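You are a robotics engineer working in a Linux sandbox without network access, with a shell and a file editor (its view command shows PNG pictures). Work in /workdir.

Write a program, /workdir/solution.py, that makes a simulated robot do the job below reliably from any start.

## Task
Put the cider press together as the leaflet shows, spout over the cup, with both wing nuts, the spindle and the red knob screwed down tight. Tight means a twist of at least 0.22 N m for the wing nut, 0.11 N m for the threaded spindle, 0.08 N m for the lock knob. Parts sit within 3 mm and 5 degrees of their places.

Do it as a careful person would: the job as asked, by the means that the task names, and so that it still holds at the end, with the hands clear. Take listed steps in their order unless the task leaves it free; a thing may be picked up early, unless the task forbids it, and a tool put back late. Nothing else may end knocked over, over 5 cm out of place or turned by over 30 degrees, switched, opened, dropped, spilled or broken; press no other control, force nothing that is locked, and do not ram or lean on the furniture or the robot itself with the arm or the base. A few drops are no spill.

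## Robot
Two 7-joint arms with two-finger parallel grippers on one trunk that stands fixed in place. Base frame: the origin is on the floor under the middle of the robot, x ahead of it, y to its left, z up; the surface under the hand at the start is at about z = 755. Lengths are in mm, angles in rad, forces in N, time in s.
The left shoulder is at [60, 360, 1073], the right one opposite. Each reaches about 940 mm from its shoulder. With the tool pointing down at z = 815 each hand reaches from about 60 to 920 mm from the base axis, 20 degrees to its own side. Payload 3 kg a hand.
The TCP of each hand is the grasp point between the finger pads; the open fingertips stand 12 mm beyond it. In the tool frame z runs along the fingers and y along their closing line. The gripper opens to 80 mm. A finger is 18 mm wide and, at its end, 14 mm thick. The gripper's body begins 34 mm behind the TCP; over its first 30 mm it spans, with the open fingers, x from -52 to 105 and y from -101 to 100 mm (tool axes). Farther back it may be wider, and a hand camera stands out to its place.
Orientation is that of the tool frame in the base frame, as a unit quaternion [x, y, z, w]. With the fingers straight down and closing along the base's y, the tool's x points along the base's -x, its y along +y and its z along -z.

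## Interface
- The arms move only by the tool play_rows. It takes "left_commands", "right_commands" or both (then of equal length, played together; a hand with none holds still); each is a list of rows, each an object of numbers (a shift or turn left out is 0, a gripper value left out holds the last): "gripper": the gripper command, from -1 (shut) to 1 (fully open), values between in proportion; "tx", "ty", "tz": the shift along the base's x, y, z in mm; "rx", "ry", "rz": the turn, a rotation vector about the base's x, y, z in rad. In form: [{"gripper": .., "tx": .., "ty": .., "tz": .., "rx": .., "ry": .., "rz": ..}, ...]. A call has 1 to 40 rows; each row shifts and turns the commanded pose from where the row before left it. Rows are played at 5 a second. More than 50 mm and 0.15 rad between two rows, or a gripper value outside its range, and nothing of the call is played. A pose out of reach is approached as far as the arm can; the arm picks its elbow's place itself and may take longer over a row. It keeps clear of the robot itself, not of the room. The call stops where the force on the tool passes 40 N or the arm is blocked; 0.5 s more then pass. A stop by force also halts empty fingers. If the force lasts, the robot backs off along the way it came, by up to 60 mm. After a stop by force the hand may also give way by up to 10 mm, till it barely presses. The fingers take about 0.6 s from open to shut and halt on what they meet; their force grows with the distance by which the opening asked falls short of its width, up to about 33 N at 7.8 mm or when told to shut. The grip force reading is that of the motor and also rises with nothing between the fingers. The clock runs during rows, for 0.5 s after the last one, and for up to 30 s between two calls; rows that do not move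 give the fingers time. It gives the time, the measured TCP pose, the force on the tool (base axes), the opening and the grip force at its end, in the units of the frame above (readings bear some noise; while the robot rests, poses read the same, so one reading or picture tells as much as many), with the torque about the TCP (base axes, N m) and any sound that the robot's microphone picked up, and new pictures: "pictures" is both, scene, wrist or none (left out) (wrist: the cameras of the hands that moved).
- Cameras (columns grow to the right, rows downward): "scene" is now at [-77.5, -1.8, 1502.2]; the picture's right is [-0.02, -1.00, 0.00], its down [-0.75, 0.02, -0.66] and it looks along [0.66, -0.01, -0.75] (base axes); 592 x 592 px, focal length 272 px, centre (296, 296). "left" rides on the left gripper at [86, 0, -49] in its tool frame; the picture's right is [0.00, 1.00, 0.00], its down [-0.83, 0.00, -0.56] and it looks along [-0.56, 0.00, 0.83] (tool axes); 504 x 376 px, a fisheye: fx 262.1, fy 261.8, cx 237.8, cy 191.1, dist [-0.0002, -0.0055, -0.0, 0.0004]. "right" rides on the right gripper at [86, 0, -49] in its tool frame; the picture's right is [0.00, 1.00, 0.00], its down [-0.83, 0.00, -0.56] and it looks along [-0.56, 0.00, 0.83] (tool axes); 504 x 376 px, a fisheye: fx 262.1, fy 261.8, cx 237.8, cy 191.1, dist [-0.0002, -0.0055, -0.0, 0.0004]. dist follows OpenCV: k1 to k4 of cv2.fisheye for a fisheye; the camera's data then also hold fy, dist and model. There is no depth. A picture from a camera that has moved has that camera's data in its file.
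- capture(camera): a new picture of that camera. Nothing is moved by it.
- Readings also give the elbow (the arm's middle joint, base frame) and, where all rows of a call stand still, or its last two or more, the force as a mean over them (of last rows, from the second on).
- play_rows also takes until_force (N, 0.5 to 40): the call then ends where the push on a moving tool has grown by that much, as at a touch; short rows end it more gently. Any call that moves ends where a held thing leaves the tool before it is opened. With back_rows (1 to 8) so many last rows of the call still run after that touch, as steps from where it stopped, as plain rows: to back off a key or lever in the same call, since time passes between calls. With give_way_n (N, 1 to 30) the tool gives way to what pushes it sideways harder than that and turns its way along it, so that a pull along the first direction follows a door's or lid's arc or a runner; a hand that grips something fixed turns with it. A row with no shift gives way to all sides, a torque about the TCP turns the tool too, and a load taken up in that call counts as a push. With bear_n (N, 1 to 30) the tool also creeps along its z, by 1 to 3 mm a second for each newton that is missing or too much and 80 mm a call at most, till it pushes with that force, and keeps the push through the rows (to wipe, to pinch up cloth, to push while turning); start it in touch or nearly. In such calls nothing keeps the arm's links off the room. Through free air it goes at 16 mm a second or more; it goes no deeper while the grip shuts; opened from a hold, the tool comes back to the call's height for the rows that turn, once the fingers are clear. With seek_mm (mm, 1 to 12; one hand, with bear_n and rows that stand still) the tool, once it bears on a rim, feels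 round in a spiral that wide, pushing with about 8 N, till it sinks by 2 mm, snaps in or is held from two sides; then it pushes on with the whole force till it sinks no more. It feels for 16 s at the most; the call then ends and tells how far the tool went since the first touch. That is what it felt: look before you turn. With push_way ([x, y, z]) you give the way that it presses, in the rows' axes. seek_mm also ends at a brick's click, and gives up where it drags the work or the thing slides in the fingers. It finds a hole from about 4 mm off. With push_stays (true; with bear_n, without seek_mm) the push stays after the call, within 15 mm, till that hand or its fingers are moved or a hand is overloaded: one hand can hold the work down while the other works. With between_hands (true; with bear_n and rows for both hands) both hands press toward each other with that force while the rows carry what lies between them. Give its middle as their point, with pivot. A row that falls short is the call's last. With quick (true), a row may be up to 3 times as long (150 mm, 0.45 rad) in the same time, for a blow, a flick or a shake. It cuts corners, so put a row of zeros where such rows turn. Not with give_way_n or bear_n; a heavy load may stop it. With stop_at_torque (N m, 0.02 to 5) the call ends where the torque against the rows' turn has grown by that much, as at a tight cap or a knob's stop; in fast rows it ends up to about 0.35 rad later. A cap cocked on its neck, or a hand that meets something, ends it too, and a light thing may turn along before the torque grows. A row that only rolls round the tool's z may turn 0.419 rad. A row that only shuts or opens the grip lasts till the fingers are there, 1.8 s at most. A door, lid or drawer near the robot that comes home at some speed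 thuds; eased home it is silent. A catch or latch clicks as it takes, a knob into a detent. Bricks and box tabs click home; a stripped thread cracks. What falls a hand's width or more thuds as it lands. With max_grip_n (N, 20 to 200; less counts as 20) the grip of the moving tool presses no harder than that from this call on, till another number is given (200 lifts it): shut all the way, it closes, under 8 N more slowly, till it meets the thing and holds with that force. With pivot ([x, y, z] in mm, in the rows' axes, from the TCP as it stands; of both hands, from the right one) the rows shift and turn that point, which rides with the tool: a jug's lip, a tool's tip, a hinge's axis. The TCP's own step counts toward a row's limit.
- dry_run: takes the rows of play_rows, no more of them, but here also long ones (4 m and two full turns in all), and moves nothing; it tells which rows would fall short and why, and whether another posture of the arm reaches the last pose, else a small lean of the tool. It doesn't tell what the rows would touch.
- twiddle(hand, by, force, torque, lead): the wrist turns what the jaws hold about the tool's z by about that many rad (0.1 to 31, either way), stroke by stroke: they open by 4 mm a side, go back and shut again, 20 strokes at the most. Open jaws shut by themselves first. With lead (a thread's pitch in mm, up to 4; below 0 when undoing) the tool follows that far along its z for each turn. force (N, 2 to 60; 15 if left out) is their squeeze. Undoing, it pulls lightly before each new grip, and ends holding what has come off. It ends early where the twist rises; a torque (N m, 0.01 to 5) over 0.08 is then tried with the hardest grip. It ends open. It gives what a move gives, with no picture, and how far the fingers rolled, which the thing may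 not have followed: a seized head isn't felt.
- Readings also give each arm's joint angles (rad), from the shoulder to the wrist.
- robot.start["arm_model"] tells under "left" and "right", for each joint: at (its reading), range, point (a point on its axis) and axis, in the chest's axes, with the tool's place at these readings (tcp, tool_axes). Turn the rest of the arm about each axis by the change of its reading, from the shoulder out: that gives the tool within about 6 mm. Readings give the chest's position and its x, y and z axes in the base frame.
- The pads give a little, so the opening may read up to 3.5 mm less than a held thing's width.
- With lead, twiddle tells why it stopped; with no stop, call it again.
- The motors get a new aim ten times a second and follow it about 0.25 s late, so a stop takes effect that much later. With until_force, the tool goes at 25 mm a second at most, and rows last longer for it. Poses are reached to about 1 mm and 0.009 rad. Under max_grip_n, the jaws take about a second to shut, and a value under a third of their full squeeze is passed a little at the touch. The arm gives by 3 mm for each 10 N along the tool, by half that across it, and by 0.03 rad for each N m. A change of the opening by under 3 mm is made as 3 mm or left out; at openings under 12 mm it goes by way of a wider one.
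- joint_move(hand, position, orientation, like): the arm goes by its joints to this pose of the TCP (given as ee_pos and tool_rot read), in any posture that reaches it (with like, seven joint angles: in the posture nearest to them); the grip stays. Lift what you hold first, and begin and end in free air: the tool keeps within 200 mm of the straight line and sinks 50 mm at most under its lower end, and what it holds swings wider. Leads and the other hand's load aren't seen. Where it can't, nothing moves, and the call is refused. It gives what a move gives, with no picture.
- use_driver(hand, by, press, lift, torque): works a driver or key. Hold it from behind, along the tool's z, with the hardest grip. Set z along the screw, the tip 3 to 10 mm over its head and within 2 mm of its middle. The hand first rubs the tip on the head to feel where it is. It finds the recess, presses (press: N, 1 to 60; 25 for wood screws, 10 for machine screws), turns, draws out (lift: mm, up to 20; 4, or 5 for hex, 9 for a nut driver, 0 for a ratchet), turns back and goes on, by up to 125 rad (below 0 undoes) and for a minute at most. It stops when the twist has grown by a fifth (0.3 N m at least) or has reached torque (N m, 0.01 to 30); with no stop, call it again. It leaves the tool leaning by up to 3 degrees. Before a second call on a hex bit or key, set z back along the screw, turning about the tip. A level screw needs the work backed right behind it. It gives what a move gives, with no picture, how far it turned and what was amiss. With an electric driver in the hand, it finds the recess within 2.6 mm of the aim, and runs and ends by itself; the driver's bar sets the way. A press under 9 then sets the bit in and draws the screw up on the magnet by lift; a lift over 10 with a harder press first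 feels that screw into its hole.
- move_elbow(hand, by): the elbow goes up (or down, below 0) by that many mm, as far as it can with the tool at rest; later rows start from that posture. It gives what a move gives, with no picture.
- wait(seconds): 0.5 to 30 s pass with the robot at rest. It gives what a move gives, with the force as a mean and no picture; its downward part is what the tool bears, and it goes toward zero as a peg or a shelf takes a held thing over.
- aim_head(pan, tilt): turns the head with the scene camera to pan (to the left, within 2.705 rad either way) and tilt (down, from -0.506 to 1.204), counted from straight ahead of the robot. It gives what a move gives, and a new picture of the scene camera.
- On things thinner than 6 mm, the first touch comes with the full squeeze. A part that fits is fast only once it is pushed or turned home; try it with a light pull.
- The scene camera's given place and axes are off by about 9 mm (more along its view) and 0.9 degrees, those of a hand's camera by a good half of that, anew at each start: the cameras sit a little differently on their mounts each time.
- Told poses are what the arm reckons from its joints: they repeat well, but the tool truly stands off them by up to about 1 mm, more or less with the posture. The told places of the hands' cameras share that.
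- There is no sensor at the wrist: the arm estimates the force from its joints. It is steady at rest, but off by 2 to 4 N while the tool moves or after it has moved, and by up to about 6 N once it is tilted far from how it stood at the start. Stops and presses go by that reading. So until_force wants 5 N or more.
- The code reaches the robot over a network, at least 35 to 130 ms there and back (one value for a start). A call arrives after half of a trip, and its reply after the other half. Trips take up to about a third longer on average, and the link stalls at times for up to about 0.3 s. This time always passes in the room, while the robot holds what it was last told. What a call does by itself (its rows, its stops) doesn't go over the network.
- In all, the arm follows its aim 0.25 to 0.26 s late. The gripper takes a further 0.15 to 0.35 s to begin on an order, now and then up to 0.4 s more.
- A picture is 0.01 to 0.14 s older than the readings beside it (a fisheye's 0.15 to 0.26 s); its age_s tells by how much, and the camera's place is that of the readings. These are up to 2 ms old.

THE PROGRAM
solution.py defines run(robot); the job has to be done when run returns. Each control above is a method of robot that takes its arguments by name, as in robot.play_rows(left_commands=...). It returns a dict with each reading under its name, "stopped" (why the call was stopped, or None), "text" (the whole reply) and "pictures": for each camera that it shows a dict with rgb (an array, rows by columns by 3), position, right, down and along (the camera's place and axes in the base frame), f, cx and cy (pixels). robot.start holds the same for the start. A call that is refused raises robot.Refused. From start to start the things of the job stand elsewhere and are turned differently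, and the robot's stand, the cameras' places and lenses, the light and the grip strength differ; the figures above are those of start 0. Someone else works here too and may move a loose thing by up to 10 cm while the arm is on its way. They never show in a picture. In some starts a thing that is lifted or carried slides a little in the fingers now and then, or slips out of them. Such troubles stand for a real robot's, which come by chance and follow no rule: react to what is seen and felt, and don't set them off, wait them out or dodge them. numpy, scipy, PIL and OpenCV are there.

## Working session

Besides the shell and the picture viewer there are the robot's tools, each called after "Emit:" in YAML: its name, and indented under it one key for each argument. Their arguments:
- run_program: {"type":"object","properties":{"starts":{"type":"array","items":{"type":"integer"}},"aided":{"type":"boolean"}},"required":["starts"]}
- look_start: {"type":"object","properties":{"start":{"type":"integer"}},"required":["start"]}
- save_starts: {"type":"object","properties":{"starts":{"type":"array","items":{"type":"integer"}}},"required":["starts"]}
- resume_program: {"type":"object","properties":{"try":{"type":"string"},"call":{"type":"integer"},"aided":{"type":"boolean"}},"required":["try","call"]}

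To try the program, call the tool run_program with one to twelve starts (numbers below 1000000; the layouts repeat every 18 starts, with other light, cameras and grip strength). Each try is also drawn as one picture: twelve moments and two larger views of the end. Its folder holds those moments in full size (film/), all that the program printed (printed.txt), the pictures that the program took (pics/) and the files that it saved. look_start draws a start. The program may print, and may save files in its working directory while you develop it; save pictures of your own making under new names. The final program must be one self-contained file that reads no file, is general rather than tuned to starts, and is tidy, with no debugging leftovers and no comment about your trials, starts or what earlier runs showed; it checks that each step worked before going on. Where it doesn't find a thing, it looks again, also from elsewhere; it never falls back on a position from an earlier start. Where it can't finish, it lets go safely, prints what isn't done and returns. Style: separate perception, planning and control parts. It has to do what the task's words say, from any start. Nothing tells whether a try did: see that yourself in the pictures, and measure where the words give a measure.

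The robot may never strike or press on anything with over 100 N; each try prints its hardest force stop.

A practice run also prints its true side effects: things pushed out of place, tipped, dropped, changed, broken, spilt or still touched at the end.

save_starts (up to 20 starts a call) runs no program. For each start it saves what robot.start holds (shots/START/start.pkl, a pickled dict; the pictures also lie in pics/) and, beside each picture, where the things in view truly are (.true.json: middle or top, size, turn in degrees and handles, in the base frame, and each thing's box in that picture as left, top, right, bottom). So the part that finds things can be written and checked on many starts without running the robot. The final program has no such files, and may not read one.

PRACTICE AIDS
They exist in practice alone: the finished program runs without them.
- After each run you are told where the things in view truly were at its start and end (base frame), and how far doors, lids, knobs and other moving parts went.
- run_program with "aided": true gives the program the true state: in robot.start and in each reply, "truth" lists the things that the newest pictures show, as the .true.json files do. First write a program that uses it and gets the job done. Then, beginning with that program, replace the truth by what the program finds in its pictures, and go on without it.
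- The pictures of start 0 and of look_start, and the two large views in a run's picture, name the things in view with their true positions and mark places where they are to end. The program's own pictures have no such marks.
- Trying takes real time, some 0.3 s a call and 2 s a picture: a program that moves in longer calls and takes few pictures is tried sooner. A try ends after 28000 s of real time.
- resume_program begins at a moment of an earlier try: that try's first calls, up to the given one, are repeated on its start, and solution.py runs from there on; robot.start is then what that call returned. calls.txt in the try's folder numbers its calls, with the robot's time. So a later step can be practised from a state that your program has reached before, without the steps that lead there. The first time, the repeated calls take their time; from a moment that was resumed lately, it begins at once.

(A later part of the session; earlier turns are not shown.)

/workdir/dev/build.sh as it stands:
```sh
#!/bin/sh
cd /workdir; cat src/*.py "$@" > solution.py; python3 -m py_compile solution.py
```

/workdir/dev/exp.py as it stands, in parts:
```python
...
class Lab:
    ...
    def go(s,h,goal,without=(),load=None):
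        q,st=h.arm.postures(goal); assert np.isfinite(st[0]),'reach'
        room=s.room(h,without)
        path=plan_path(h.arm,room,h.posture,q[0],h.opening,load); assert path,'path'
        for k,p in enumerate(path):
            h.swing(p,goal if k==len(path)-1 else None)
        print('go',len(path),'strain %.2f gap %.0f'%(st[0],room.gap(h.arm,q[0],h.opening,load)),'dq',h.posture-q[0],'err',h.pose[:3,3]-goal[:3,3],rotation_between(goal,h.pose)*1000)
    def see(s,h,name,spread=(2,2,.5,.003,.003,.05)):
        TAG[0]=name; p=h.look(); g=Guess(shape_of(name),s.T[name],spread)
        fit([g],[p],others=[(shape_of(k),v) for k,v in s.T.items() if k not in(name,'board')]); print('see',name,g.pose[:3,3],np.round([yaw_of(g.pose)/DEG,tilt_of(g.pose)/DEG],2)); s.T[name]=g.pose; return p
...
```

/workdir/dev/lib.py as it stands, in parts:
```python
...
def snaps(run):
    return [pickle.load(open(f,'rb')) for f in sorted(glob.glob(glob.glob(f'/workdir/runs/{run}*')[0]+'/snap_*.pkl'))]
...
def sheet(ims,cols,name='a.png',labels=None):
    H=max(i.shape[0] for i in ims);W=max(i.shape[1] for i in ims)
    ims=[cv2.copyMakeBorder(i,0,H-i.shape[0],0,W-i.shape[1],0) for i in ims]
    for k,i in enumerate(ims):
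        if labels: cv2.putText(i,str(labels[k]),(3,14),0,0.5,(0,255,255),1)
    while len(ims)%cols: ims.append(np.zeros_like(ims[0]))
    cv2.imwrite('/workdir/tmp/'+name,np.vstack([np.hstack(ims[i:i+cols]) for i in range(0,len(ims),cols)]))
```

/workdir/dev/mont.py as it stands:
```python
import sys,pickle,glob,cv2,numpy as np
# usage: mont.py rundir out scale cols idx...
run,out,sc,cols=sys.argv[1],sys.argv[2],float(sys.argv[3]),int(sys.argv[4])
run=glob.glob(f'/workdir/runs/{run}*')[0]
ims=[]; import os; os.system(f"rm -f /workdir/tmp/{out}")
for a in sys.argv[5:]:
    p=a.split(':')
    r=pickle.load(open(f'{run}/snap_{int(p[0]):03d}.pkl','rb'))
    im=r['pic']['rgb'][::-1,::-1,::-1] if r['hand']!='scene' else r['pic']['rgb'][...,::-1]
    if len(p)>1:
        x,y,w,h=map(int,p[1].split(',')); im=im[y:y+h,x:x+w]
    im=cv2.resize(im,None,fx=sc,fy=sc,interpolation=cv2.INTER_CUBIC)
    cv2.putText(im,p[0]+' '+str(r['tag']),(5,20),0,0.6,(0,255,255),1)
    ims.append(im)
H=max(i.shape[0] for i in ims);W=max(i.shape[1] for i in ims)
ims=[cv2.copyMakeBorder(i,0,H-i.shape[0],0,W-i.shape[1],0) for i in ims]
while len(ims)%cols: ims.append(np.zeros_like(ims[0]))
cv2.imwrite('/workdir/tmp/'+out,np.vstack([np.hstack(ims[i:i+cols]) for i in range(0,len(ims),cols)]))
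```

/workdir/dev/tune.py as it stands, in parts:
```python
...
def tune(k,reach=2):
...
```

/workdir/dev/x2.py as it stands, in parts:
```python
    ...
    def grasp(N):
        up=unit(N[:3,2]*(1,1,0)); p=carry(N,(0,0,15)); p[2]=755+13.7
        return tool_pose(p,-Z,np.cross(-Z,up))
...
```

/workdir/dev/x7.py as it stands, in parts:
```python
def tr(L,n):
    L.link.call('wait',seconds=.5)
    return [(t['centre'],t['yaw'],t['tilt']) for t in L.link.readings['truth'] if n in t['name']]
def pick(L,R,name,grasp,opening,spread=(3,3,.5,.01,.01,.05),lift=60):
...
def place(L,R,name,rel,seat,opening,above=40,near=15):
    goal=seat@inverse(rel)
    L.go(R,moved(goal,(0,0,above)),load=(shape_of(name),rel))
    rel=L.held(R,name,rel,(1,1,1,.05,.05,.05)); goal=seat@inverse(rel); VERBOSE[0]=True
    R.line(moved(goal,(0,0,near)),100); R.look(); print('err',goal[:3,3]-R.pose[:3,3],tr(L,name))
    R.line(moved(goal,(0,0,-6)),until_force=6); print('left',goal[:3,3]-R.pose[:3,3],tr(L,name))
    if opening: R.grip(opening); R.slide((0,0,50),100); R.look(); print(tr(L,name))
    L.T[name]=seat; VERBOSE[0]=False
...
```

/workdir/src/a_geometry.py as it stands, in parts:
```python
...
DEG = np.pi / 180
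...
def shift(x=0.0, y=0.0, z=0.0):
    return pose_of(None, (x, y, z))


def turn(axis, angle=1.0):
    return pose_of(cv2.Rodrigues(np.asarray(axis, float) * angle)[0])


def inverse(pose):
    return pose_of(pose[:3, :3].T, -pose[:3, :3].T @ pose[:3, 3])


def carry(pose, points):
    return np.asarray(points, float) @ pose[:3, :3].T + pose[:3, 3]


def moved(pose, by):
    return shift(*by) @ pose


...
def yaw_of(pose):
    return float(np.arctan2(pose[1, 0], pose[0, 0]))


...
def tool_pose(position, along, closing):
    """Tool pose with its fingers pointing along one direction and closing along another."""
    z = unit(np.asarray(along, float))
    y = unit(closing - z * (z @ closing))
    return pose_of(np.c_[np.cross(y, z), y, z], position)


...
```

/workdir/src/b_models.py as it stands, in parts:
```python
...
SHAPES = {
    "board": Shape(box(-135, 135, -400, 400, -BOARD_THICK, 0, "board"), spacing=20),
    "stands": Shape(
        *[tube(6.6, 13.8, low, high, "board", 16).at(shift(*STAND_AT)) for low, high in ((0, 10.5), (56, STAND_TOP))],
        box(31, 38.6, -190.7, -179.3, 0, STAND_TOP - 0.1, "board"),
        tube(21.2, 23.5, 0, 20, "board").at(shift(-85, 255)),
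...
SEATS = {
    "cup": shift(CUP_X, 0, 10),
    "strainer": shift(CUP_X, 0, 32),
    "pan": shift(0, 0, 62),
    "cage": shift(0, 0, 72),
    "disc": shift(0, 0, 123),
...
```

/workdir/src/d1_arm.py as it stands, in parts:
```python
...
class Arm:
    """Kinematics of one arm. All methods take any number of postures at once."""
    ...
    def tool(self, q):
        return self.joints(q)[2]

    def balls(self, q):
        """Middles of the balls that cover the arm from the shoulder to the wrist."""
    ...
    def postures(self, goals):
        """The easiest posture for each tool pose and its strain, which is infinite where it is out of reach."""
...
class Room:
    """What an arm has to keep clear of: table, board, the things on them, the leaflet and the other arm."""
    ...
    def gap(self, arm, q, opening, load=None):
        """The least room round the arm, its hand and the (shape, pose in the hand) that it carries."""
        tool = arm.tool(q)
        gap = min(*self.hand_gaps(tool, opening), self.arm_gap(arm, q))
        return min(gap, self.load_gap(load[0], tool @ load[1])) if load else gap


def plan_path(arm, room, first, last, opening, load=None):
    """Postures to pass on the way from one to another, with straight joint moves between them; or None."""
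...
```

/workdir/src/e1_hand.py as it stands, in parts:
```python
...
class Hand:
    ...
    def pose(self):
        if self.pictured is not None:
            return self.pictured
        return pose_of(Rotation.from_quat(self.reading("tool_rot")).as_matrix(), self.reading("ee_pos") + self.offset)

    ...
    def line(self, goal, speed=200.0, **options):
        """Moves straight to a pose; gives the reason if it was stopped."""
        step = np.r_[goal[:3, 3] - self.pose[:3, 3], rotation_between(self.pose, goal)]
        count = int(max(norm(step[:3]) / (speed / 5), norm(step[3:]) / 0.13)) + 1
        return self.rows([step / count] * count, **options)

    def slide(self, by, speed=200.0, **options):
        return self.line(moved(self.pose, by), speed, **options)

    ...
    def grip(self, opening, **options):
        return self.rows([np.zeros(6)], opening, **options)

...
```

View /workdir/tmp/a.png

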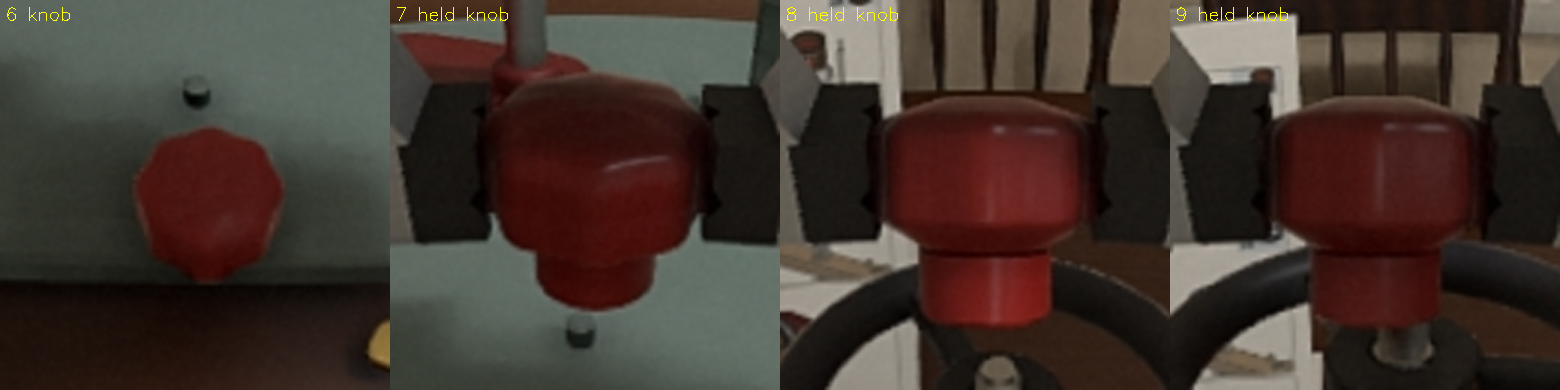

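```bash
cd /workdir
cat > dev/x8.py <<'E'
def run(robot):
    L=Lab(robot); R=L.H['right']; Lf=L.H['left']; T=L.T
    L.go(R,tool_pose((400,-460,1100),-Z,Y))
    # drag
    F=T['frame']; Lf.grip(6)
    g=tool_pose(carry(F,(0,0,62+13.5)),-Z,Y)
    g=g@turn(Z,np.pi/2)
    L.go(Lf,moved(g,(0,0,150))); VERBOSE[0]=True
    Lf.line(moved(g,(0,0,15))); Lf.line(g,until_force=8); Lf.grip(16); print(tr(L,'frame'))
    for k in range(7): Lf.slide((-10,0,0),30); print(tr(L,'frame'),Lf.force)
    Lf.grip(6); Lf.slide((0,0,150)); Lf.grip(60); print(tr(L,'frame')); VERBOSE[0]=False
    c=tr(L,'frame')[0]; a=(c[1]+90)*DEG; T['frame']=shift(c[0][0],c[0][1]-.7,767)@turn(Z,a)@shift(32.5); L.see(Lf,'frame')
    F=T['frame']
    def seat(n,rel): 
        S=F@SEATS[n]
        return S if n=='pan' else shift(*S[:3,3])@turn(Z,yaw_of(Lf.pose@rel))
    rel=pick(L,Lf,'cup',tool_pose((0,0,33),-Z,Y),66,spread=(3,3,.5,.01,.01,.001)); place(L,Lf,'cup',rel,seat('cup',rel),62,above=50,near=8)
    T['strainer']=shift(*T['strainer'][:3,3])
    rel=pick(L,Lf,'strainer',tool_pose((0,0,29.5),-Z,Y),70,spread=(3,3,.5,.01,.01,.001)); place(L,Lf,'strainer',rel,seat('strainer',rel),68,above=40,near=12)
    rel=pick(L,Lf,'pan',tool_pose((58,0,23.5),-Z,X),24); place(L,Lf,'pan',rel,seat('pan',rel),20,above=40,near=10)
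    T['cage']=shift(*T['cage'][:3,3])
    rel=pick(L,Lf,'cage',tool_pose((-41.8,0,67),-Z,X),26,spread=(3,3,.5,.01,.01,.001),lift=100); place(L,Lf,'cage',rel,seat('cage',rel),22,above=40,near=20)
    print(T['disc'])
    rel=pick(L,Lf,'disc',tool_pose((0,0,32),-Z,T['disc'][:3,:3].T@X),42,spread=(3,3,1,.05,.05,.001)); place(L,Lf,'disc',rel,seat('disc',rel),34,above=45,near=28)
    print([ (n,tr(L,n)) for n in ('cup','pan','cage','disc','frame')])
E
sh dev/build.sh dev/exp.py dev/x7.py dev/x8.py
```

```text
(no output)
```

Emit:
run_program:
  starts: [11]
  aided: true

```text
start 11: the program crashed; ended at 167 s after 155 calls; force stops 1, the hardest at 40 N; side effects: press plate is still touched; picture: runs/021_start11/film.png
truly, at the start (base frame, mm): enamel juice cup middle [530.0, 145.0, 787.0], turned -90.0 degrees; cup strainer middle [456.0, 232.0, 768.0], turned 171.0 degrees; spouted pan middle [662.0, 190.0, 786.0], turned -90.0 degrees; slatted cage middle [699.0, 358.0, 804.0], turned 153.0 degrees; pressing disc middle [473.0, 368.0, 785.0], turned 31.0 degrees; cross beam middle [720.0, -290.0, 790.0], turned -90.0 degrees; hand wheel middle [620.0, -335.0, 785.0], turned -90.0 degrees; wing nut middle [453.0, -199.0, 763.0], turned -133.0 degrees; wing nut middle [438.0, -262.0, 763.0], turned 154.0 degrees; threaded spindle middle [580.0, -187.0, 778.0], turned 101.0 degrees; lock knob middle [484.0, -143.0, 782.0], turned -1.0 degrees; press frame middle [618.0, -20.0, 877.0], turned -90.0 degrees; cider making board middle [615.0, -20.0, 793.0], turned -90.0 degrees
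truly, at the end (base frame, mm): enamel juice cup middle [544.0, -29.0, 799.0], turned -77.0 degrees; cup strainer middle [544.0, -30.0, 815.0], turned -176.0 degrees; spouted pan middle [640.0, -9.0, 848.0], turned -100.0 degrees; slatted cage middle [676.0, 300.0, 804.0], turned 156.0 degrees; pressing disc middle [472.0, 368.0, 845.0], turned 31.0 degrees; cross beam middle [720.0, -290.0, 790.0], turned -90.0 degrees; hand wheel middle [620.0, -335.0, 785.0], turned -90.0 degrees; wing nut middle [453.0, -199.0, 763.0], turned -133.0 degrees; wing nut middle [438.0, -262.0, 763.0], turned 154.0 degrees; threaded spindle middle [580.0, -187.0, 778.0], turned 101.0 degrees; lock knob middle [484.0, -143.0, 782.0], turned -1.0 degrees; press frame middle [601.0, -17.0, 877.0], turned -78.0 degrees; cider making board middle [615.0, -20.0, 793.0], turned -90.0 degrees
4, 0.6] T[0.0, 0.14, 0.02] o42.2 g0.0 stops so far: 1, the hardest at 40 N
  #148 161.4 play_rows l [467.8, 367.2, 797.7] F[-2.0, -1.0, -0.9] T[0.15, -0.17, -0.02] o42.2 g0.0 stops so far: 1, the hardest at 40 N
  #149 162.3 play_rows l [467.4, 366.8, 797.7] F[-2.4, -2.6, -0.7] T[0.16, -0.06, 0.05] o25.2 g25.9 left_mean force: [-2.21, -2.04, -0.22] right_mean force: [-0.34, -1.17, 0.14] stops so far: 1, the hardest at 40 N
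[([472.0, 368.0, 784.0], 31.0, 19)]
  #151 164.7 play_rows l [467.6, 367.0, 857.1] F[-0.8, -0.8, -2.4] T[0.13, 0.01, -0.01] o25.2 g25.6 stops so far: 1, the hardest at 40 N
[([472.0, 368.0, 845.0], 31.0, 19)]
held disc [ 0.1  -0.23 -0.6 ] [ 0.51 -0.84  2.93]
Traceback (most recent call last):
  File "solution.py", line 918, in run
    rel=pick(L,Lf,'disc',tool_pose((0,0,32),-Z,T['disc'][:3,:3].T@X),42,spread=(3,3,1,.05,.05,.001)); place(L,Lf,'disc',rel,seat('disc',rel),34,above=45,near=28)
                                                                                                      ~~~~~^^^^^^^^^^^^^^^^^^^^^^^^^^^^^^^^^^^^^^^^^^^^^^^^^^^^^^
  File "solution.py", line 886, in place
    L.go(R,moved(goal,(0,0,above)),load=(shape_of(name),rel))
    ~~~~^^^^^^^^^^^^^^^^^^^^^^^^^^^^^^^^^^^^^^^^^^^^^^^^^^^^^
  File "solution.py", line 864, in go
    h.swing(p,goal if k==len(path)-1 else None)
    ~~~~~~~^^^^^^^^^^^^^^^^^^^^^^^^^^^^^^^^^^^^
  File "solution.py", line 799, in swing
    return self.act("joint_move", hand=self.side, position=(goal[:3, 3] - self.offset).tolist(),
           ~~~~~~~~^^^^^^^^^^^^^^^^^^^^^^^^^^^^^^^^^^^^^^^^^^^^^^^^^^^^^^^^^^^^^^^^^^^^^^^^^^^^^
  File "solution.py", line 774, in act
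    return self.link.call(control, **arguments)
           ~~~~~~~~~~~~~~^^^^^^^^^^^^^^^^^^^^^^
  File "solution.py", line 823, in _logged
    r=_call(self,control,**a)
  File "solution.py", line 731, in call
    raise Setback(f"{control} was refused: {refusal}") from None
<run_path>.Setback: joint_move was refused: it found no way there; nothing moved
```

```bash
cd /workdir; cat runs/021*/printed.txt | sed 's/left_mean.*//; s/; the commanded pose.*//' | cut -c1-230; tail -1 runs/021*/calls.txt
```

```text
go 1 strain 0.21 gap 60 dq [ 0.01 -0.01 -0.01  0.   -0.    0.    0.  ] err [-0.49 -0.24 -0.38] [0. 0. 0.]
go 1 strain 0.06 gap 44 dq [-0.03  0.    0.03 -0.01 -0.02  0.01  0.01] err [0.39 0.14 0.67] [-1.41  1.41 -0.  ]
  #4 7.0 play_rows l [651.0, -27.8, 919.2] F[-0.9, -2.6, 1.5] T[0.3, -0.13, -0.16] o5.9 g0.1 stops so far: 1, the hardest at 40 N stopped in row 4 (left hand): the force on the tool passed its limit at 40 N (the readings are from 
  #5 8.1 play_rows l [650.6, -28.2, 918.8] F[0.0, -1.6, 0.8] T[0.29, -0.05, -0.22] o5.9 g0.1 stops so far: 1, the hardest at 40 N stopped in row 1 (left hand): the force on the tool changed by as much as was asked
  #6 9.2 play_rows l [650.3, -28.4, 919.2] F[0.7, -2.2, 0.8] T[0.3, 0.04, -0.21] o15.9 g0.1 
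[([618.0, -20.0, 877.0], -90.0, 0)]
  #8 11.2 play_rows l [640.4, -28.3, 918.7] F[-0.1, -2.7, 1.4] T[0.43, -0.06, -0.13] o15.9 g0.0 stops so far: 1, the hardest at 40 N
[([618.0, -20.0, 877.0], -90.0, 0)] [-0.2 -2.6  1.3]
  #10 13.2 play_rows l [630.6, -28.1, 919.2] F[1.7, -0.1, -0.4] T[0.19, 0.12, 0.01] o15.9 g0.1 stops so far: 1, the hardest at 40 N
[([618.0, -20.0, 877.0], -90.0, 0)] [ 1.8 -0.1 -0.4]
  #12 15.2 play_rows l [620.9, -28.3, 918.6] F[1.0, -1.9, 1.6] T[0.35, 0.16, -0.02] o15.9 g0.1 stops so far: 1, the hardest at 40 N
[([618.0, -20.0, 877.0], -90.0, 0)] [ 0.8 -1.9  1.6]
  #14 17.2 play_rows l [610.7, -28.6, 918.6] F[0.8, -1.0, 0.2] T[0.25, 0.07, -0.12] o15.9 g0.0 stops so far: 1, the hardest at 40 N
[([618.0, -20.0, 877.0], -90.0, 0)] [ 0.3 -1.  -0.2]
  #16 19.2 play_rows l [600.5, -28.6, 919.0] F[0.1, 0.7, -1.6] T[0.02, -0.01, -0.06] o15.9 g0.1 stops so far: 1, the hardest at 40 N
[([618.0, -20.0, 877.0], -90.0, 0)] [ 0.1  0.7 -1.6]
  #18 21.2 play_rows l [591.3, -28.2, 918.8] F[1.4, -0.4, -0.5] T[0.09, 0.16, -0.13] o15.9 g0.0 stops so far: 1, the hardest at 40 N
[([618.0, -20.0, 877.0], -90.0, 0)] [ 1.4 -0.4 -0.6]
  #20 23.1 play_rows l [580.3, -27.8, 918.3] F[-0.5, -1.1, 0.0] T[0.31, -0.05, -0.19] o15.9 g0.1 stops so far: 1, the hardest at 40 N
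[([618.0, -20.0, 877.0], -90.0, 0)] [-0.6 -1.  -0.1]
  #22 25.3 play_rows l [580.6, -27.8, 918.4] F[-0.6, -1.0, -0.1] T[0.29, -0.05, -0.19] o5.9 g0.0 
  #23 26.7 play_rows l [581.0, -27.8, 1068.6] F[-1.2, 0.8, -0.8] T[-0.01, -0.05, -0.21] o5.9 g0.0 stops so far: 1, the hardest at 40 N
  #24 28.0 play_rows l [580.8, -28.0, 1069.0] F[-1.5, 0.9, -1.3] T[0.0, -0.06, -0.19] o59.6 g0.0 
[([618.0, -20.0, 877.0], -90.0, 0)]
see frame [650.02 -19.01 766.87] [-0.09  0.05]
go 2 strain 0.14 gap 60 dq [ 0.    0.   -0.   -0.   -0.01 -0.    0.01] err [ 0.33 -0.2  -0.12] [ 2.65 -3.19  5.73]
see cup [529.88 145.88 766.69] [1.28 0.49]
gaps (np.float64(18.20501399812136), np.float64(46.314738732117576))
  #34 37.7 play_rows l [530.1, 145.1, 825.4] F[-0.7, 0.0, 0.8] T[0.11, -0.07, -0.02] o65.5 g0.1 stops so far: 1, the hardest at 40 N
  #35 39.3 play_rows l [529.6, 145.7, 799.1] F[-0.1, -0.1, 0.2] T[0.06, -0.02, -0.19] o65.5 g0.0 stops so far: 1, the hardest at 40 N
  #36 41.0 play_rows l [529.5, 145.7, 799.3] F[-0.3, -0.2, 0.0] T[0.06, -0.05, -0.22] o49.6 g26.2 
[([530.0, 146.0, 787.0], -90.0, 0), ([456.0, 232.0, 768.0], 171.0, 0)]
  #38 43.4 play_rows l [529.3, 145.1, 859.0] F[-0.4, -2.0, -2.6] T[0.31, -0.06, -0.15] o49.6 g26.0 stops so far: 1, the hardest at 40 N
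[([530.0, 145.0, 847.0], -90.0, 0), ([456.0, 232.0, 768.0], 171.0, 0)]
held cup [ 0.32  0.72 -1.68] [ 0.11 -1.62  6.15]
go 1 strain 0.13 gap 13 dq [-0.01  0.    0.01  0.   -0.01 -0.   -0.  ] err [ 0.44  0.65 -0.2 ] [-1.33 -1.96 -5.75]
held cup [ 0.13  0.01 -0.02] [-0.07  0.12  1.2 ]
  #45 50.9 play_rows l [558.7, -20.6, 816.0] F[-0.2, -1.2, -1.4] T[0.18, -0.05, 0.01] o49.6 g26.3 stops so far: 1, the hardest at 40 N
err [ 0.02  0.79 -7.87] [([559.0, -21.0, 804.0], -88.0, 1), ([456.0, 232.0, 768.0], 171.0, 0)]
  #49 54.1 play_rows l [559.6, -19.9, 812.9] F[1.9, 0.1, 0.5] T[0.12, 0.1, -0.18] o49.6 g25.4 stops so far: 1, the hardest at 40 N stopped in row 1 (left hand): the force on the tool changed by as much as was asked
left [-0.84  0.07 -4.93] [([559.0, -20.0, 801.0], -88.0, 1), ([456.0, 232.0, 768.0], 171.0, 0)]
  #51 56.3 play_rows l [558.3, -20.4, 812.4] F[0.4, -0.2, -0.7] T[0.2, 0.02, -0.1] o61.8 g0.1 
  #52 57.5 play_rows l [558.2, -20.0, 861.9] F[-0.2, 0.3, -1.5] T[-0.01, 0.04, -0.15] o61.8 g0.1 stops so far: 1, the hardest at 40 N
[([560.0, -20.0, 800.0], -89.0, 2), ([456.0, 232.0, 768.0], 171.0, 0)]
go 1 strain 0.35 gap 60 dq [ 0.06  0.   -0.06  0.    0.01  0.   -0.  ] err [-0.01  0.1  -0.01] [-2.  2.  0.]
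see strainer [455.6  232.3  754.88] [0.   0.27]
gaps (np.float64(16.365531995361646), np.float64(26.58755192058286))
  #60 64.7 play_rows l [455.0, 231.4, 809.4] F[-1.5, -1.5, 0.7] T[0.17, -0.05, 0.04] o69.6 g0.0 stops so far: 1, the hardest at 40 N
  #61 66.2 play_rows l [455.2, 231.3, 784.2] F[0.0, -1.4, 1.0] T[0.26, 0.04, -0.09] o69.6 g0.0 stops so far: 1, the hardest at 40 N
  #62 67.9 play_rows l [455.1, 231.3, 784.1] F[-0.4, -0.7, 1.8] T[0.17, 0.05, -0.07] o54.4 g25.7 
[([456.0, 231.0, 768.0], 171.0, 0)]
  #64 70.3 play_rows l [455.0, 231.6, 844.2] F[0.8, -0.7, -1.0] T[0.02, 0.02, -0.29] o54.4 g26.1 stops so far: 1, the hardest at 40 N
[([455.0, 231.0, 828.0], 171.0, 0)]
held strainer [ 0.22  0.02 -0.17] [ 0.49 -0.32  2.65]
go 1 strain 0.13 gap 40 dq [-0.02  0.    0.02  0.   -0.01 -0.01  0.  ] err [-0.15 -0.24 -0.39] [-4.63  0.41 -3.21]
held strainer [ 0.29  0.01 -0.13] [-0.27 -0.09  0.84]
  #71 76.6 play_rows l [558.7, -19.3, 840.3] F[1.3, -0.1, 1.4] T[0.07, 0.19, -0.23] o54.4 g25.9 stops so far: 1, the hardest at 40 N
err [  0.18   0.16 -12.5 ] [([559.0, -20.0, 824.0], 172.0, 1)]
  #75 80.1 play_rows l [559.2, -19.9, 831.0] F[-0.8, -0.2, 0.6] T[0.2, -0.04, -0.22] o54.4 g25.6 stops so far: 1, the hardest at 40 N stopped in row 1 (left hand): the force on the tool changed by as much as was asked
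left [-0.11  0.15 -3.12] [([559.0, -20.0, 815.0], 172.0, 0)]
  #77 82.1 play_rows l [559.2, -19.9, 831.0] F[-0.8, -0.1, 0.4] T[0.2, -0.04, -0.22] o68.5 g0.2 
  #78 83.2 play_rows l [558.6, -19.9, 881.2] F[-0.9, -1.2, -0.5] T[0.28, -0.05, -0.13] o68.5 g0.0 stops so far: 1, the hardest at 40 N
[([559.0, -20.0, 815.0], 172.0, 0)]
go 2 strain 0.06 gap 60 dq [-0.02 -0.    0.02  0.   -0.02 -0.    0.02] err [-0.31  0.59  0.53] [ 2.05 -0.26  1.89]
see pan [675.04 190.58 773.22] [-0.32  0.21]
gaps (np.float64(17.49755385298647), np.float64(20.237873230652827))
  #87 94.7 play_rows l [733.1, 189.0, 821.8] F[-0.7, -3.0, 1.3] T[0.37, -0.04, -0.05] o23.7 g0.0 stops so far: 1, the hardest at 40 N
  #88 96.2 play_rows l [732.0, 188.7, 796.4] F[0.6, -0.5, 0.3] T[0.07, 0.02, -0.02] o23.7 g0.1 stops so far: 1, the hardest at 40 N
  #89 97.4 play_rows l [732.5, 189.0, 796.7] F[-0.3, -0.5, 0.3] T[0.07, 0.0, -0.12] o5.5 g26.1 
[([662.0, 189.0, 786.0], -89.0, 0)]
  #91 99.9 play_rows l [732.8, 189.8, 856.0] F[-0.4, -1.6, -2.8] T[0.29, -0.06, -0.05] o5.5 g26.4 stops so far: 1, the hardest at 40 N
[([662.0, 189.0, 845.0], -89.0, 0)]
held pan [0.94 0.15 0.36] [ 0.26 -0.78 -1.14]
go 3 strain 0.13 gap 38 dq [-0.03  0.01  0.03 -0.01 -0.03  0.02 -0.03] err [3.33 4.69 1.16] [  8.89   3.81 -44.96]
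held pan [ 0.35  1.53 -1.22] [0.03 4.88 2.5 ]
  #100 107.4 play_rows l [708.3, -20.7, 864.0] F[15.6, 6.7, 1.6] T[0.47, 0.09, -2.33] o30.0 g26.4 stops so far: 1, the hardest at 40 N
err [ -2.27  -0.67 -12.39] [([667.0, 33.0, 848.0], -148.0, 2)]
  #104 110.5 play_rows l [710.8, -19.6, 865.3] F[9.5, 1.6, 0.4] T[0.33, 0.01, -1.21] o26.3 g26.0 stops so far: 1, the hardest at 40 N stopped in row 1 (left hand): the force on the tool changed by as much as was asked
left [ -5.03  -1.97 -13.8 ] [([668.0, 33.0, 849.0], -147.0, 2)]
  #106 113.3 play_rows l [712.5, -19.7, 866.2] F[4.2, 1.1, -0.8] T[0.18, -0.08, -0.8] o24.1 g11.0 
  #107 114.5 play_rows l [707.6, -21.4, 913.3] F[-1.8, -0.7, -0.6] T[0.15, -0.06, -0.08] o20.0 g0.0 stops so far: 1, the hardest at 40 N
[([640.0, -9.0, 848.0], -100.0, 0)]
go 2 strain 0.05 gap 60 dq [-0.01  0.    0.01 -0.   -0.    0.   -0.  ] err [ 0.56 -0.51  0.  ] [-4.24  4.24 -2.83]
see cage [698.78 359.15 767.33] [-0.    0.31]
gaps (np.float64(55.241922388368835), np.float64(60.0))
  #116 125.3 play_rows l [656.3, 357.4, 858.9] F[-1.5, -0.8, -2.0] T[0.09, -0.24, 0.0] o25.9 g0.0 stops so far: 1, the hardest at 40 N
  #117 126.8 play_rows l [656.5, 358.1, 834.1] F[-0.8, -0.3, 0.5] T[0.1, 0.07, 0.03] o25.9 g0.0 stops so far: 1, the hardest at 40 N
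  #118 128.0 play_rows l [656.5, 358.2, 834.1] F[-0.7, -0.3, 0.5] T[0.1, 0.08, 0.03] o0.0 g20.6 
[([676.0, 300.0, 804.0], 156.0, 0)]
  #120 130.8 play_rows l [656.3, 357.8, 934.7] F[-0.7, -1.2, 1.9] T[0.21, -0.12, -0.1] o0.0 g19.9 stops so far: 1, the hardest at 40 N
[([676.0, 300.0, 804.0], 156.0, 0)]
held cage [-0.44 -1.25  2.07] [-3.06  2.09 -0.59]
go 4 strain 0.05 gap 21 dq [-0.02  0.    0.03 -0.   -0.02  0.    0.01] err [ 0.51 -0.54  0.11] [-3.07  0.14  1.13]
held cage [-0.1   0.2   0.93] [0.29 1.76 1.53]
  #130 140.9 play_rows l [609.5, -21.1, 932.0] F[0.9, -6.5, 4.9] T[1.12, 0.03, 0.08] o0.0 g20.5 stops so far: 1, the hardest at 40 N
err [ -0.45   1.46 -23.36] [([676.0, 300.0, 804.0], 156.0, 0)]
  #134 144.1 play_rows l [610.2, -20.6, 930.4] F[0.3, -1.5, 1.5] T[0.27, 0.12, -0.07] o0.0 g20.4 stops so far: 1, the hardest at 40 N stopped in row 1 (left hand): the force on the tool changed by as much as was asked
left [ -1.12   1.23 -21.86] [([676.0, 300.0, 804.0], 156.0, 0)]
  #136 146.3 play_rows l [609.9, -20.9, 930.8] F[1.0, -1.7, 0.3] T[0.33, 0.22, -0.04] o21.8 g0.1 
  #137 147.5 play_rows l [609.4, -20.2, 981.0] F[-0.8, -1.7, 0.3] T[0.35, -0.16, -0.16] o21.8 g0.1 stops so far: 1, the hardest at 40 N
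[([676.0, 300.0, 804.0], 156.0, 0)]
[[ -0.6    0.73  -0.34 479.12]
 [ -0.77  -0.64   0.   368.56]
 [ -0.21   0.26   0.94 768.84]
 [  0.     0.     0.     1.  ]]
go 3 strain 1.41 gap 60 dq [ 0.04 -0.01 -0.05  0.01 -0.06 -0.    0.06] err [-0.36  0.5   0.42] [0.5  3.42 1.39]
see disc [478.72 368.62 767.67] [-127.92   19.38]
gaps (np.float64(19.858358922715183), np.float64(40.93080023142693))
  #147 159.8 play_rows l [459.4, 367.6, 821.1] F[0.1, -0.4, 0.6] T[0.0, 0.14, 0.02] o42.2 g0.0 stops so far: 1, the hardest at 40 N
  #148 161.4 play_rows l [467.8, 367.2, 797.7] F[-2.0, -1.0, -0.9] T[0.15, -0.17, -0.02] o42.2 g0.0 stops so far: 1, the hardest at 40 N
  #149 162.3 play_rows l [467.4, 366.8, 797.7] F[-2.4, -2.6, -0.7] T[0.16, -0.06, 0.05] o25.2 g25.9 
[([472.0, 368.0, 784.0], 31.0, 19)]
  #151 164.7 play_rows l [467.6, 367.0, 857.1] F[-0.8, -0.8, -2.4] T[0.13, 0.01, -0.01] o25.2 g25.6 stops so far: 1, the hardest at 40 N
[([472.0, 368.0, 845.0], 31.0, 19)]
held disc [ 0.1  -0.23 -0.6 ] [ 0.51 -0.84  2.93]
Traceback (most recent call last):
  File "solution.py", line 918, in run
    rel=pick(L,Lf,'disc',tool_pose((0,0,32),-Z,T['disc'][:3,:3].T@X),42,spread=(3,3,1,.05,.05,.001)); place(L,Lf,'disc',rel,seat('disc',rel),34,above=45,near=28)
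                                                                                                      ~~~~~^^^^^^^^^^^^^^^^^^^^^^^^^^^^^^^^^^^^^^^^^^^^^^^^^^^^^^
  File "solution.py", line 886, in place
    L.go(R,moved(goal,(0,0,above)),load=(shape_of(name),rel))
    ~~~~^^^^^^^^^^^^^^^^^^^^^^^^^^^^^^^^^^^^^^^^^^^^^^^^^^^^^
  File "solution.py", line 864, in go
    h.swing(p,goal if k==len(path)-1 else None)
    ~~~~~~~^^^^^^^^^^^^^^^^^^^^^^^^^^^^^^^^^^^^
  File "solution.py", line 799, in swing
    return self.act("joint_move", hand=self.side, position=(goal[:3, 3] - self.offset).tolist(),
           ~~~~~~~~^^^^^^^^^^^^^^^^^^^^^^^^^^^^^^^^^^^^^^^^^^^^^^^^^^^^^^^^^^^^^^^^^^^^^^^^^^^^^
  File "solution.py", line 774, in act
    return self.link.call(control, **arguments)
           ~~~~~~~~~~~~~~^^^^^^^^^^^^^^^^^^^^^^
  File "solution.py", line 823, in _logged
    r=_call(self,control,**a)
  File "solution.py", line 731, in call
    raise Setback(f"{control} was refused: {refusal}") from None
<run_path>.Setback: joint_move was refused: it found no way there; nothing moved
154 166.8 s capture
```

```bash
cd /workdir; python3 - <<'E'
import pickle,glob
for f in sorted(glob.glob('runs/021*/snap*')): print(f[-7:-4],pickle.load(open(f,'rb'))['tag'],end='; ')
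E
sed -n 90,100p runs/021*/calls.txt; python3 dev/mont.py 021 a.png 1.0 3 5 11 12 13 16 17; ls -l --time-style=full-iso runs/021*/snap_00[0-3].pkl runs/021*/snap_02* runs/021*/film.png runs/021*/solution.py | cut -c30-
```

```text
000 frame; 001 cup; 002 held cup; 003 held cup; 004 held cup; 005 held cup; 006 strainer; 007 held strainer; 008 held strainer; 009 held strainer; 010 held strainer; 011 pan; 012 held pan; 013 held pan; 014 held pan; 015 held pan; 016 cage; 017 held cage; 018 held cage; 019 held cage; 020 held cage; 021 disc; 022 held disc; 90 98.6 s wait
91 99.9 s play_rows
92 100.9 s wait
93 102.0 s wait
94 102.0 s capture
95 103.2 s joint_move
96 104.2 s joint_move
97 105.2 s joint_move
98 106.3 s wait
99 106.4 s capture
100 107.4 s play_rows
599 1970-01-01 00:00:00.000000000 +0000 runs/021_start11/film.png
421 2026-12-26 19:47:29.380193858 +0000 runs/021_start11/snap_000.pkl
540 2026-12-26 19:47:37.348266489 +0000 runs/021_start11/snap_001.pkl
545 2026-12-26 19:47:53.118841919 +0000 runs/021_start11/snap_002.pkl
545 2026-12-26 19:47:59.152649074 +0000 runs/021_start11/snap_003.pkl
546 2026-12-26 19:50:41.155455449 +0000 runs/021_start11/snap_020.pkl
420 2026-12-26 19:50:50.081752560 +0000 runs/021_start11/snap_021.pkl
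425 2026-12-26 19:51:00.638838790 +0000 runs/021_start11/snap_022.pkl
832 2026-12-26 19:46:43.481714539 +0000 runs/021_start11/solution.py
```

View /workdir/tmp/a.png

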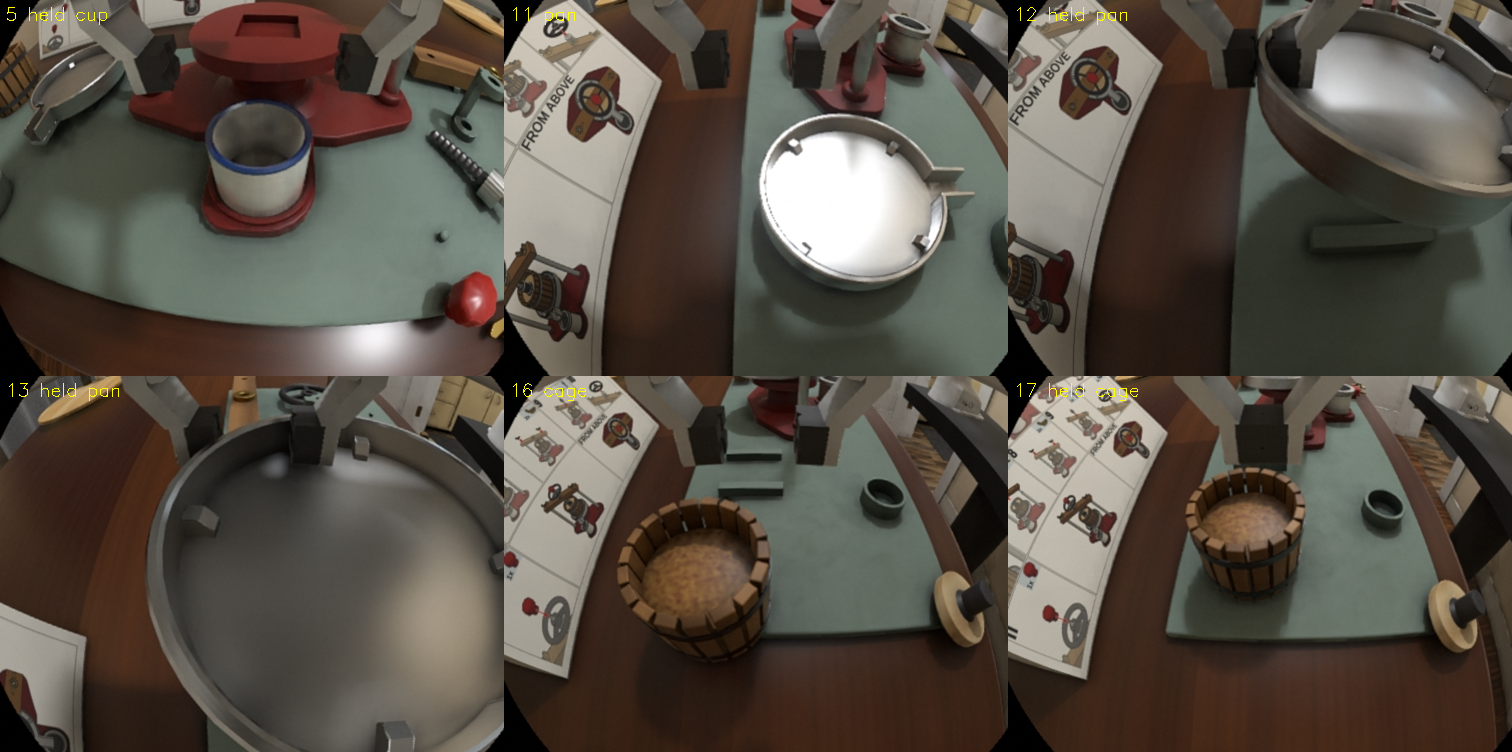

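```bash
cd /workdir; cat > tmp/t.py <<'E'
exec(open('dev/lib.py').read())
S=snaps('021'); s=pickle.load(open('shots/11/start.pkl','rb'))
a=Arm(s,'left'); r=Arm(s,'right')
names=['board','frame','beam','wheel','cup','strainer','pan','cage','disc','nut 1','nut 2','knob','spindle']
T=dict(zip(names,pickle.load(open('/workdir/tmp/tune.pkl','rb'))[1])); T['board']=shift(615,-20.5,767); T['stands']=T['board']; del T['pan']
T['cup']=T['frame']@SEATS['cup'];T['strainer']=T['frame']@SEATS['strainer']
q0=np.array(S[12]['read']['left_joint angles']); qr=np.array(S[12]['read']['right_joint angles'])
room=Room(T,755,np.c_[r.balls(qr),r.BALL_RADII])
rel=inverse(tool_pose((58,0,23.5),-Z,X))
goal=moved(T['frame']@SEATS['pan']@inverse(rel),(0,0,40)); q1=a.postures(goal)[0][0]
path=plan_path(a,room,q0,q1,5.5,(SHAPES['pan'],rel))
p=q0
for q in path:
    print(q,a.tool(q)[:3,3],[int(room.gap(a,p+s*(q-p),5.5,(SHAPES['pan'],rel))) for s in np.linspace(0,1,12)],[int(a.tool(p+s*(q-p))[2,3]) for s in np.linspace(0,1,6)]); p=q
print(S[13]['read']['left_joint angles'],S[13]['read']['left_opening'],S[13]['read']['left_wrist_force'])
E
python3 tmp/t.py; ls runs/021*/film
```

```text
[ 0.18  0.66  0.08  1.61 -0.07  0.87 -1.29] [733.29 189.34 885.  ] [45, 47, 49, 51, 53, 55, 57, 59, 59, 59, 59, 59] [856, 862, 867, 873, 879, 884]
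[ 0.33  0.68  0.08  1.41 -0.06  1.06 -1.15] [731.57  84.34 945.  ] [59, 58, 57, 20, 11, 3, 1, 1, -1, -5, -7, -7] [884, 896, 908, 920, 932, 945]
[ 0.48  0.84  0.07  1.26 -0.06  1.04 -1.01] [708.76 -21.01 893.64] [-7, -7, -7, -7, -2, 0, 0, 0, 5, 15, 24, 36] [945, 935, 925, 914, 904, 893]
[0.461, 0.846, 0.099, 1.248, -0.106, 1.058, -1.063] 25.5 [8.4, 8.3, 0.2]
00_0s.png
01_11s.png
02_28s.png
03_39s.png
04_56s.png
05_68s.png
06_85s.png
07_99s.png
08_117s.png
09_131s.png
10_153s.png
11_167s.png
```

```bash
cd /workdir
cat > tmp/t.py <<'E'
exec(open('dev/lib.py').read())
for n in list(range(0,20))+[1000,50001]:
    s=pickle.load(open(f'shots/{n}/start.pkl','rb')); t=json.load(open(f'shots/{n}/pics/000_scene.true.json'))['things']
    b=[x for x in t if 'board' in x['name']][0]; lf=[x['centre'] for x in t if 'leaf' in x['name']]
    print(n,b['centre'],b['foot_top_z'],s['left_ee_pos'],s['right_ee_pos'],s['head pan, tilt'],s['chest position'],np.array(lf)-b['centre'] if lf else '')
ims=[cv2.resize(cv2.imread(f'shots/{n}/pics/000_scene.png')[120:400,130:480],None,fx=1.1,fy=1.1) for n in (1,2,3,4,5,6,7,8,9,10,12,13,14,15,16,17)]
sheet(ims,4)
E
python3 tmp/t.py
```

```text
0 [415.0, -20.0, 793.0] [755.0, 831.0] [592.2, 237.9, 1069.3] [577.7, -276.2, 1089.0] [-0.021, 0.85] [-0.1, -0.0, 1073.2] [[355. 225.  95.]]Traceback (most recent call last):
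  File "/workdir/tmp/t.py", line 4, in <module>
    b=[x for x in t if 'board' in x['name']][0]; lf=[x['centre'] for x in t if 'leaf' in x['name']]
      ~~~~~~~~~~~~~~~~~~~~~~~~~~~~~~~~~~~~~~^^^
IndexError: list index out of range
```

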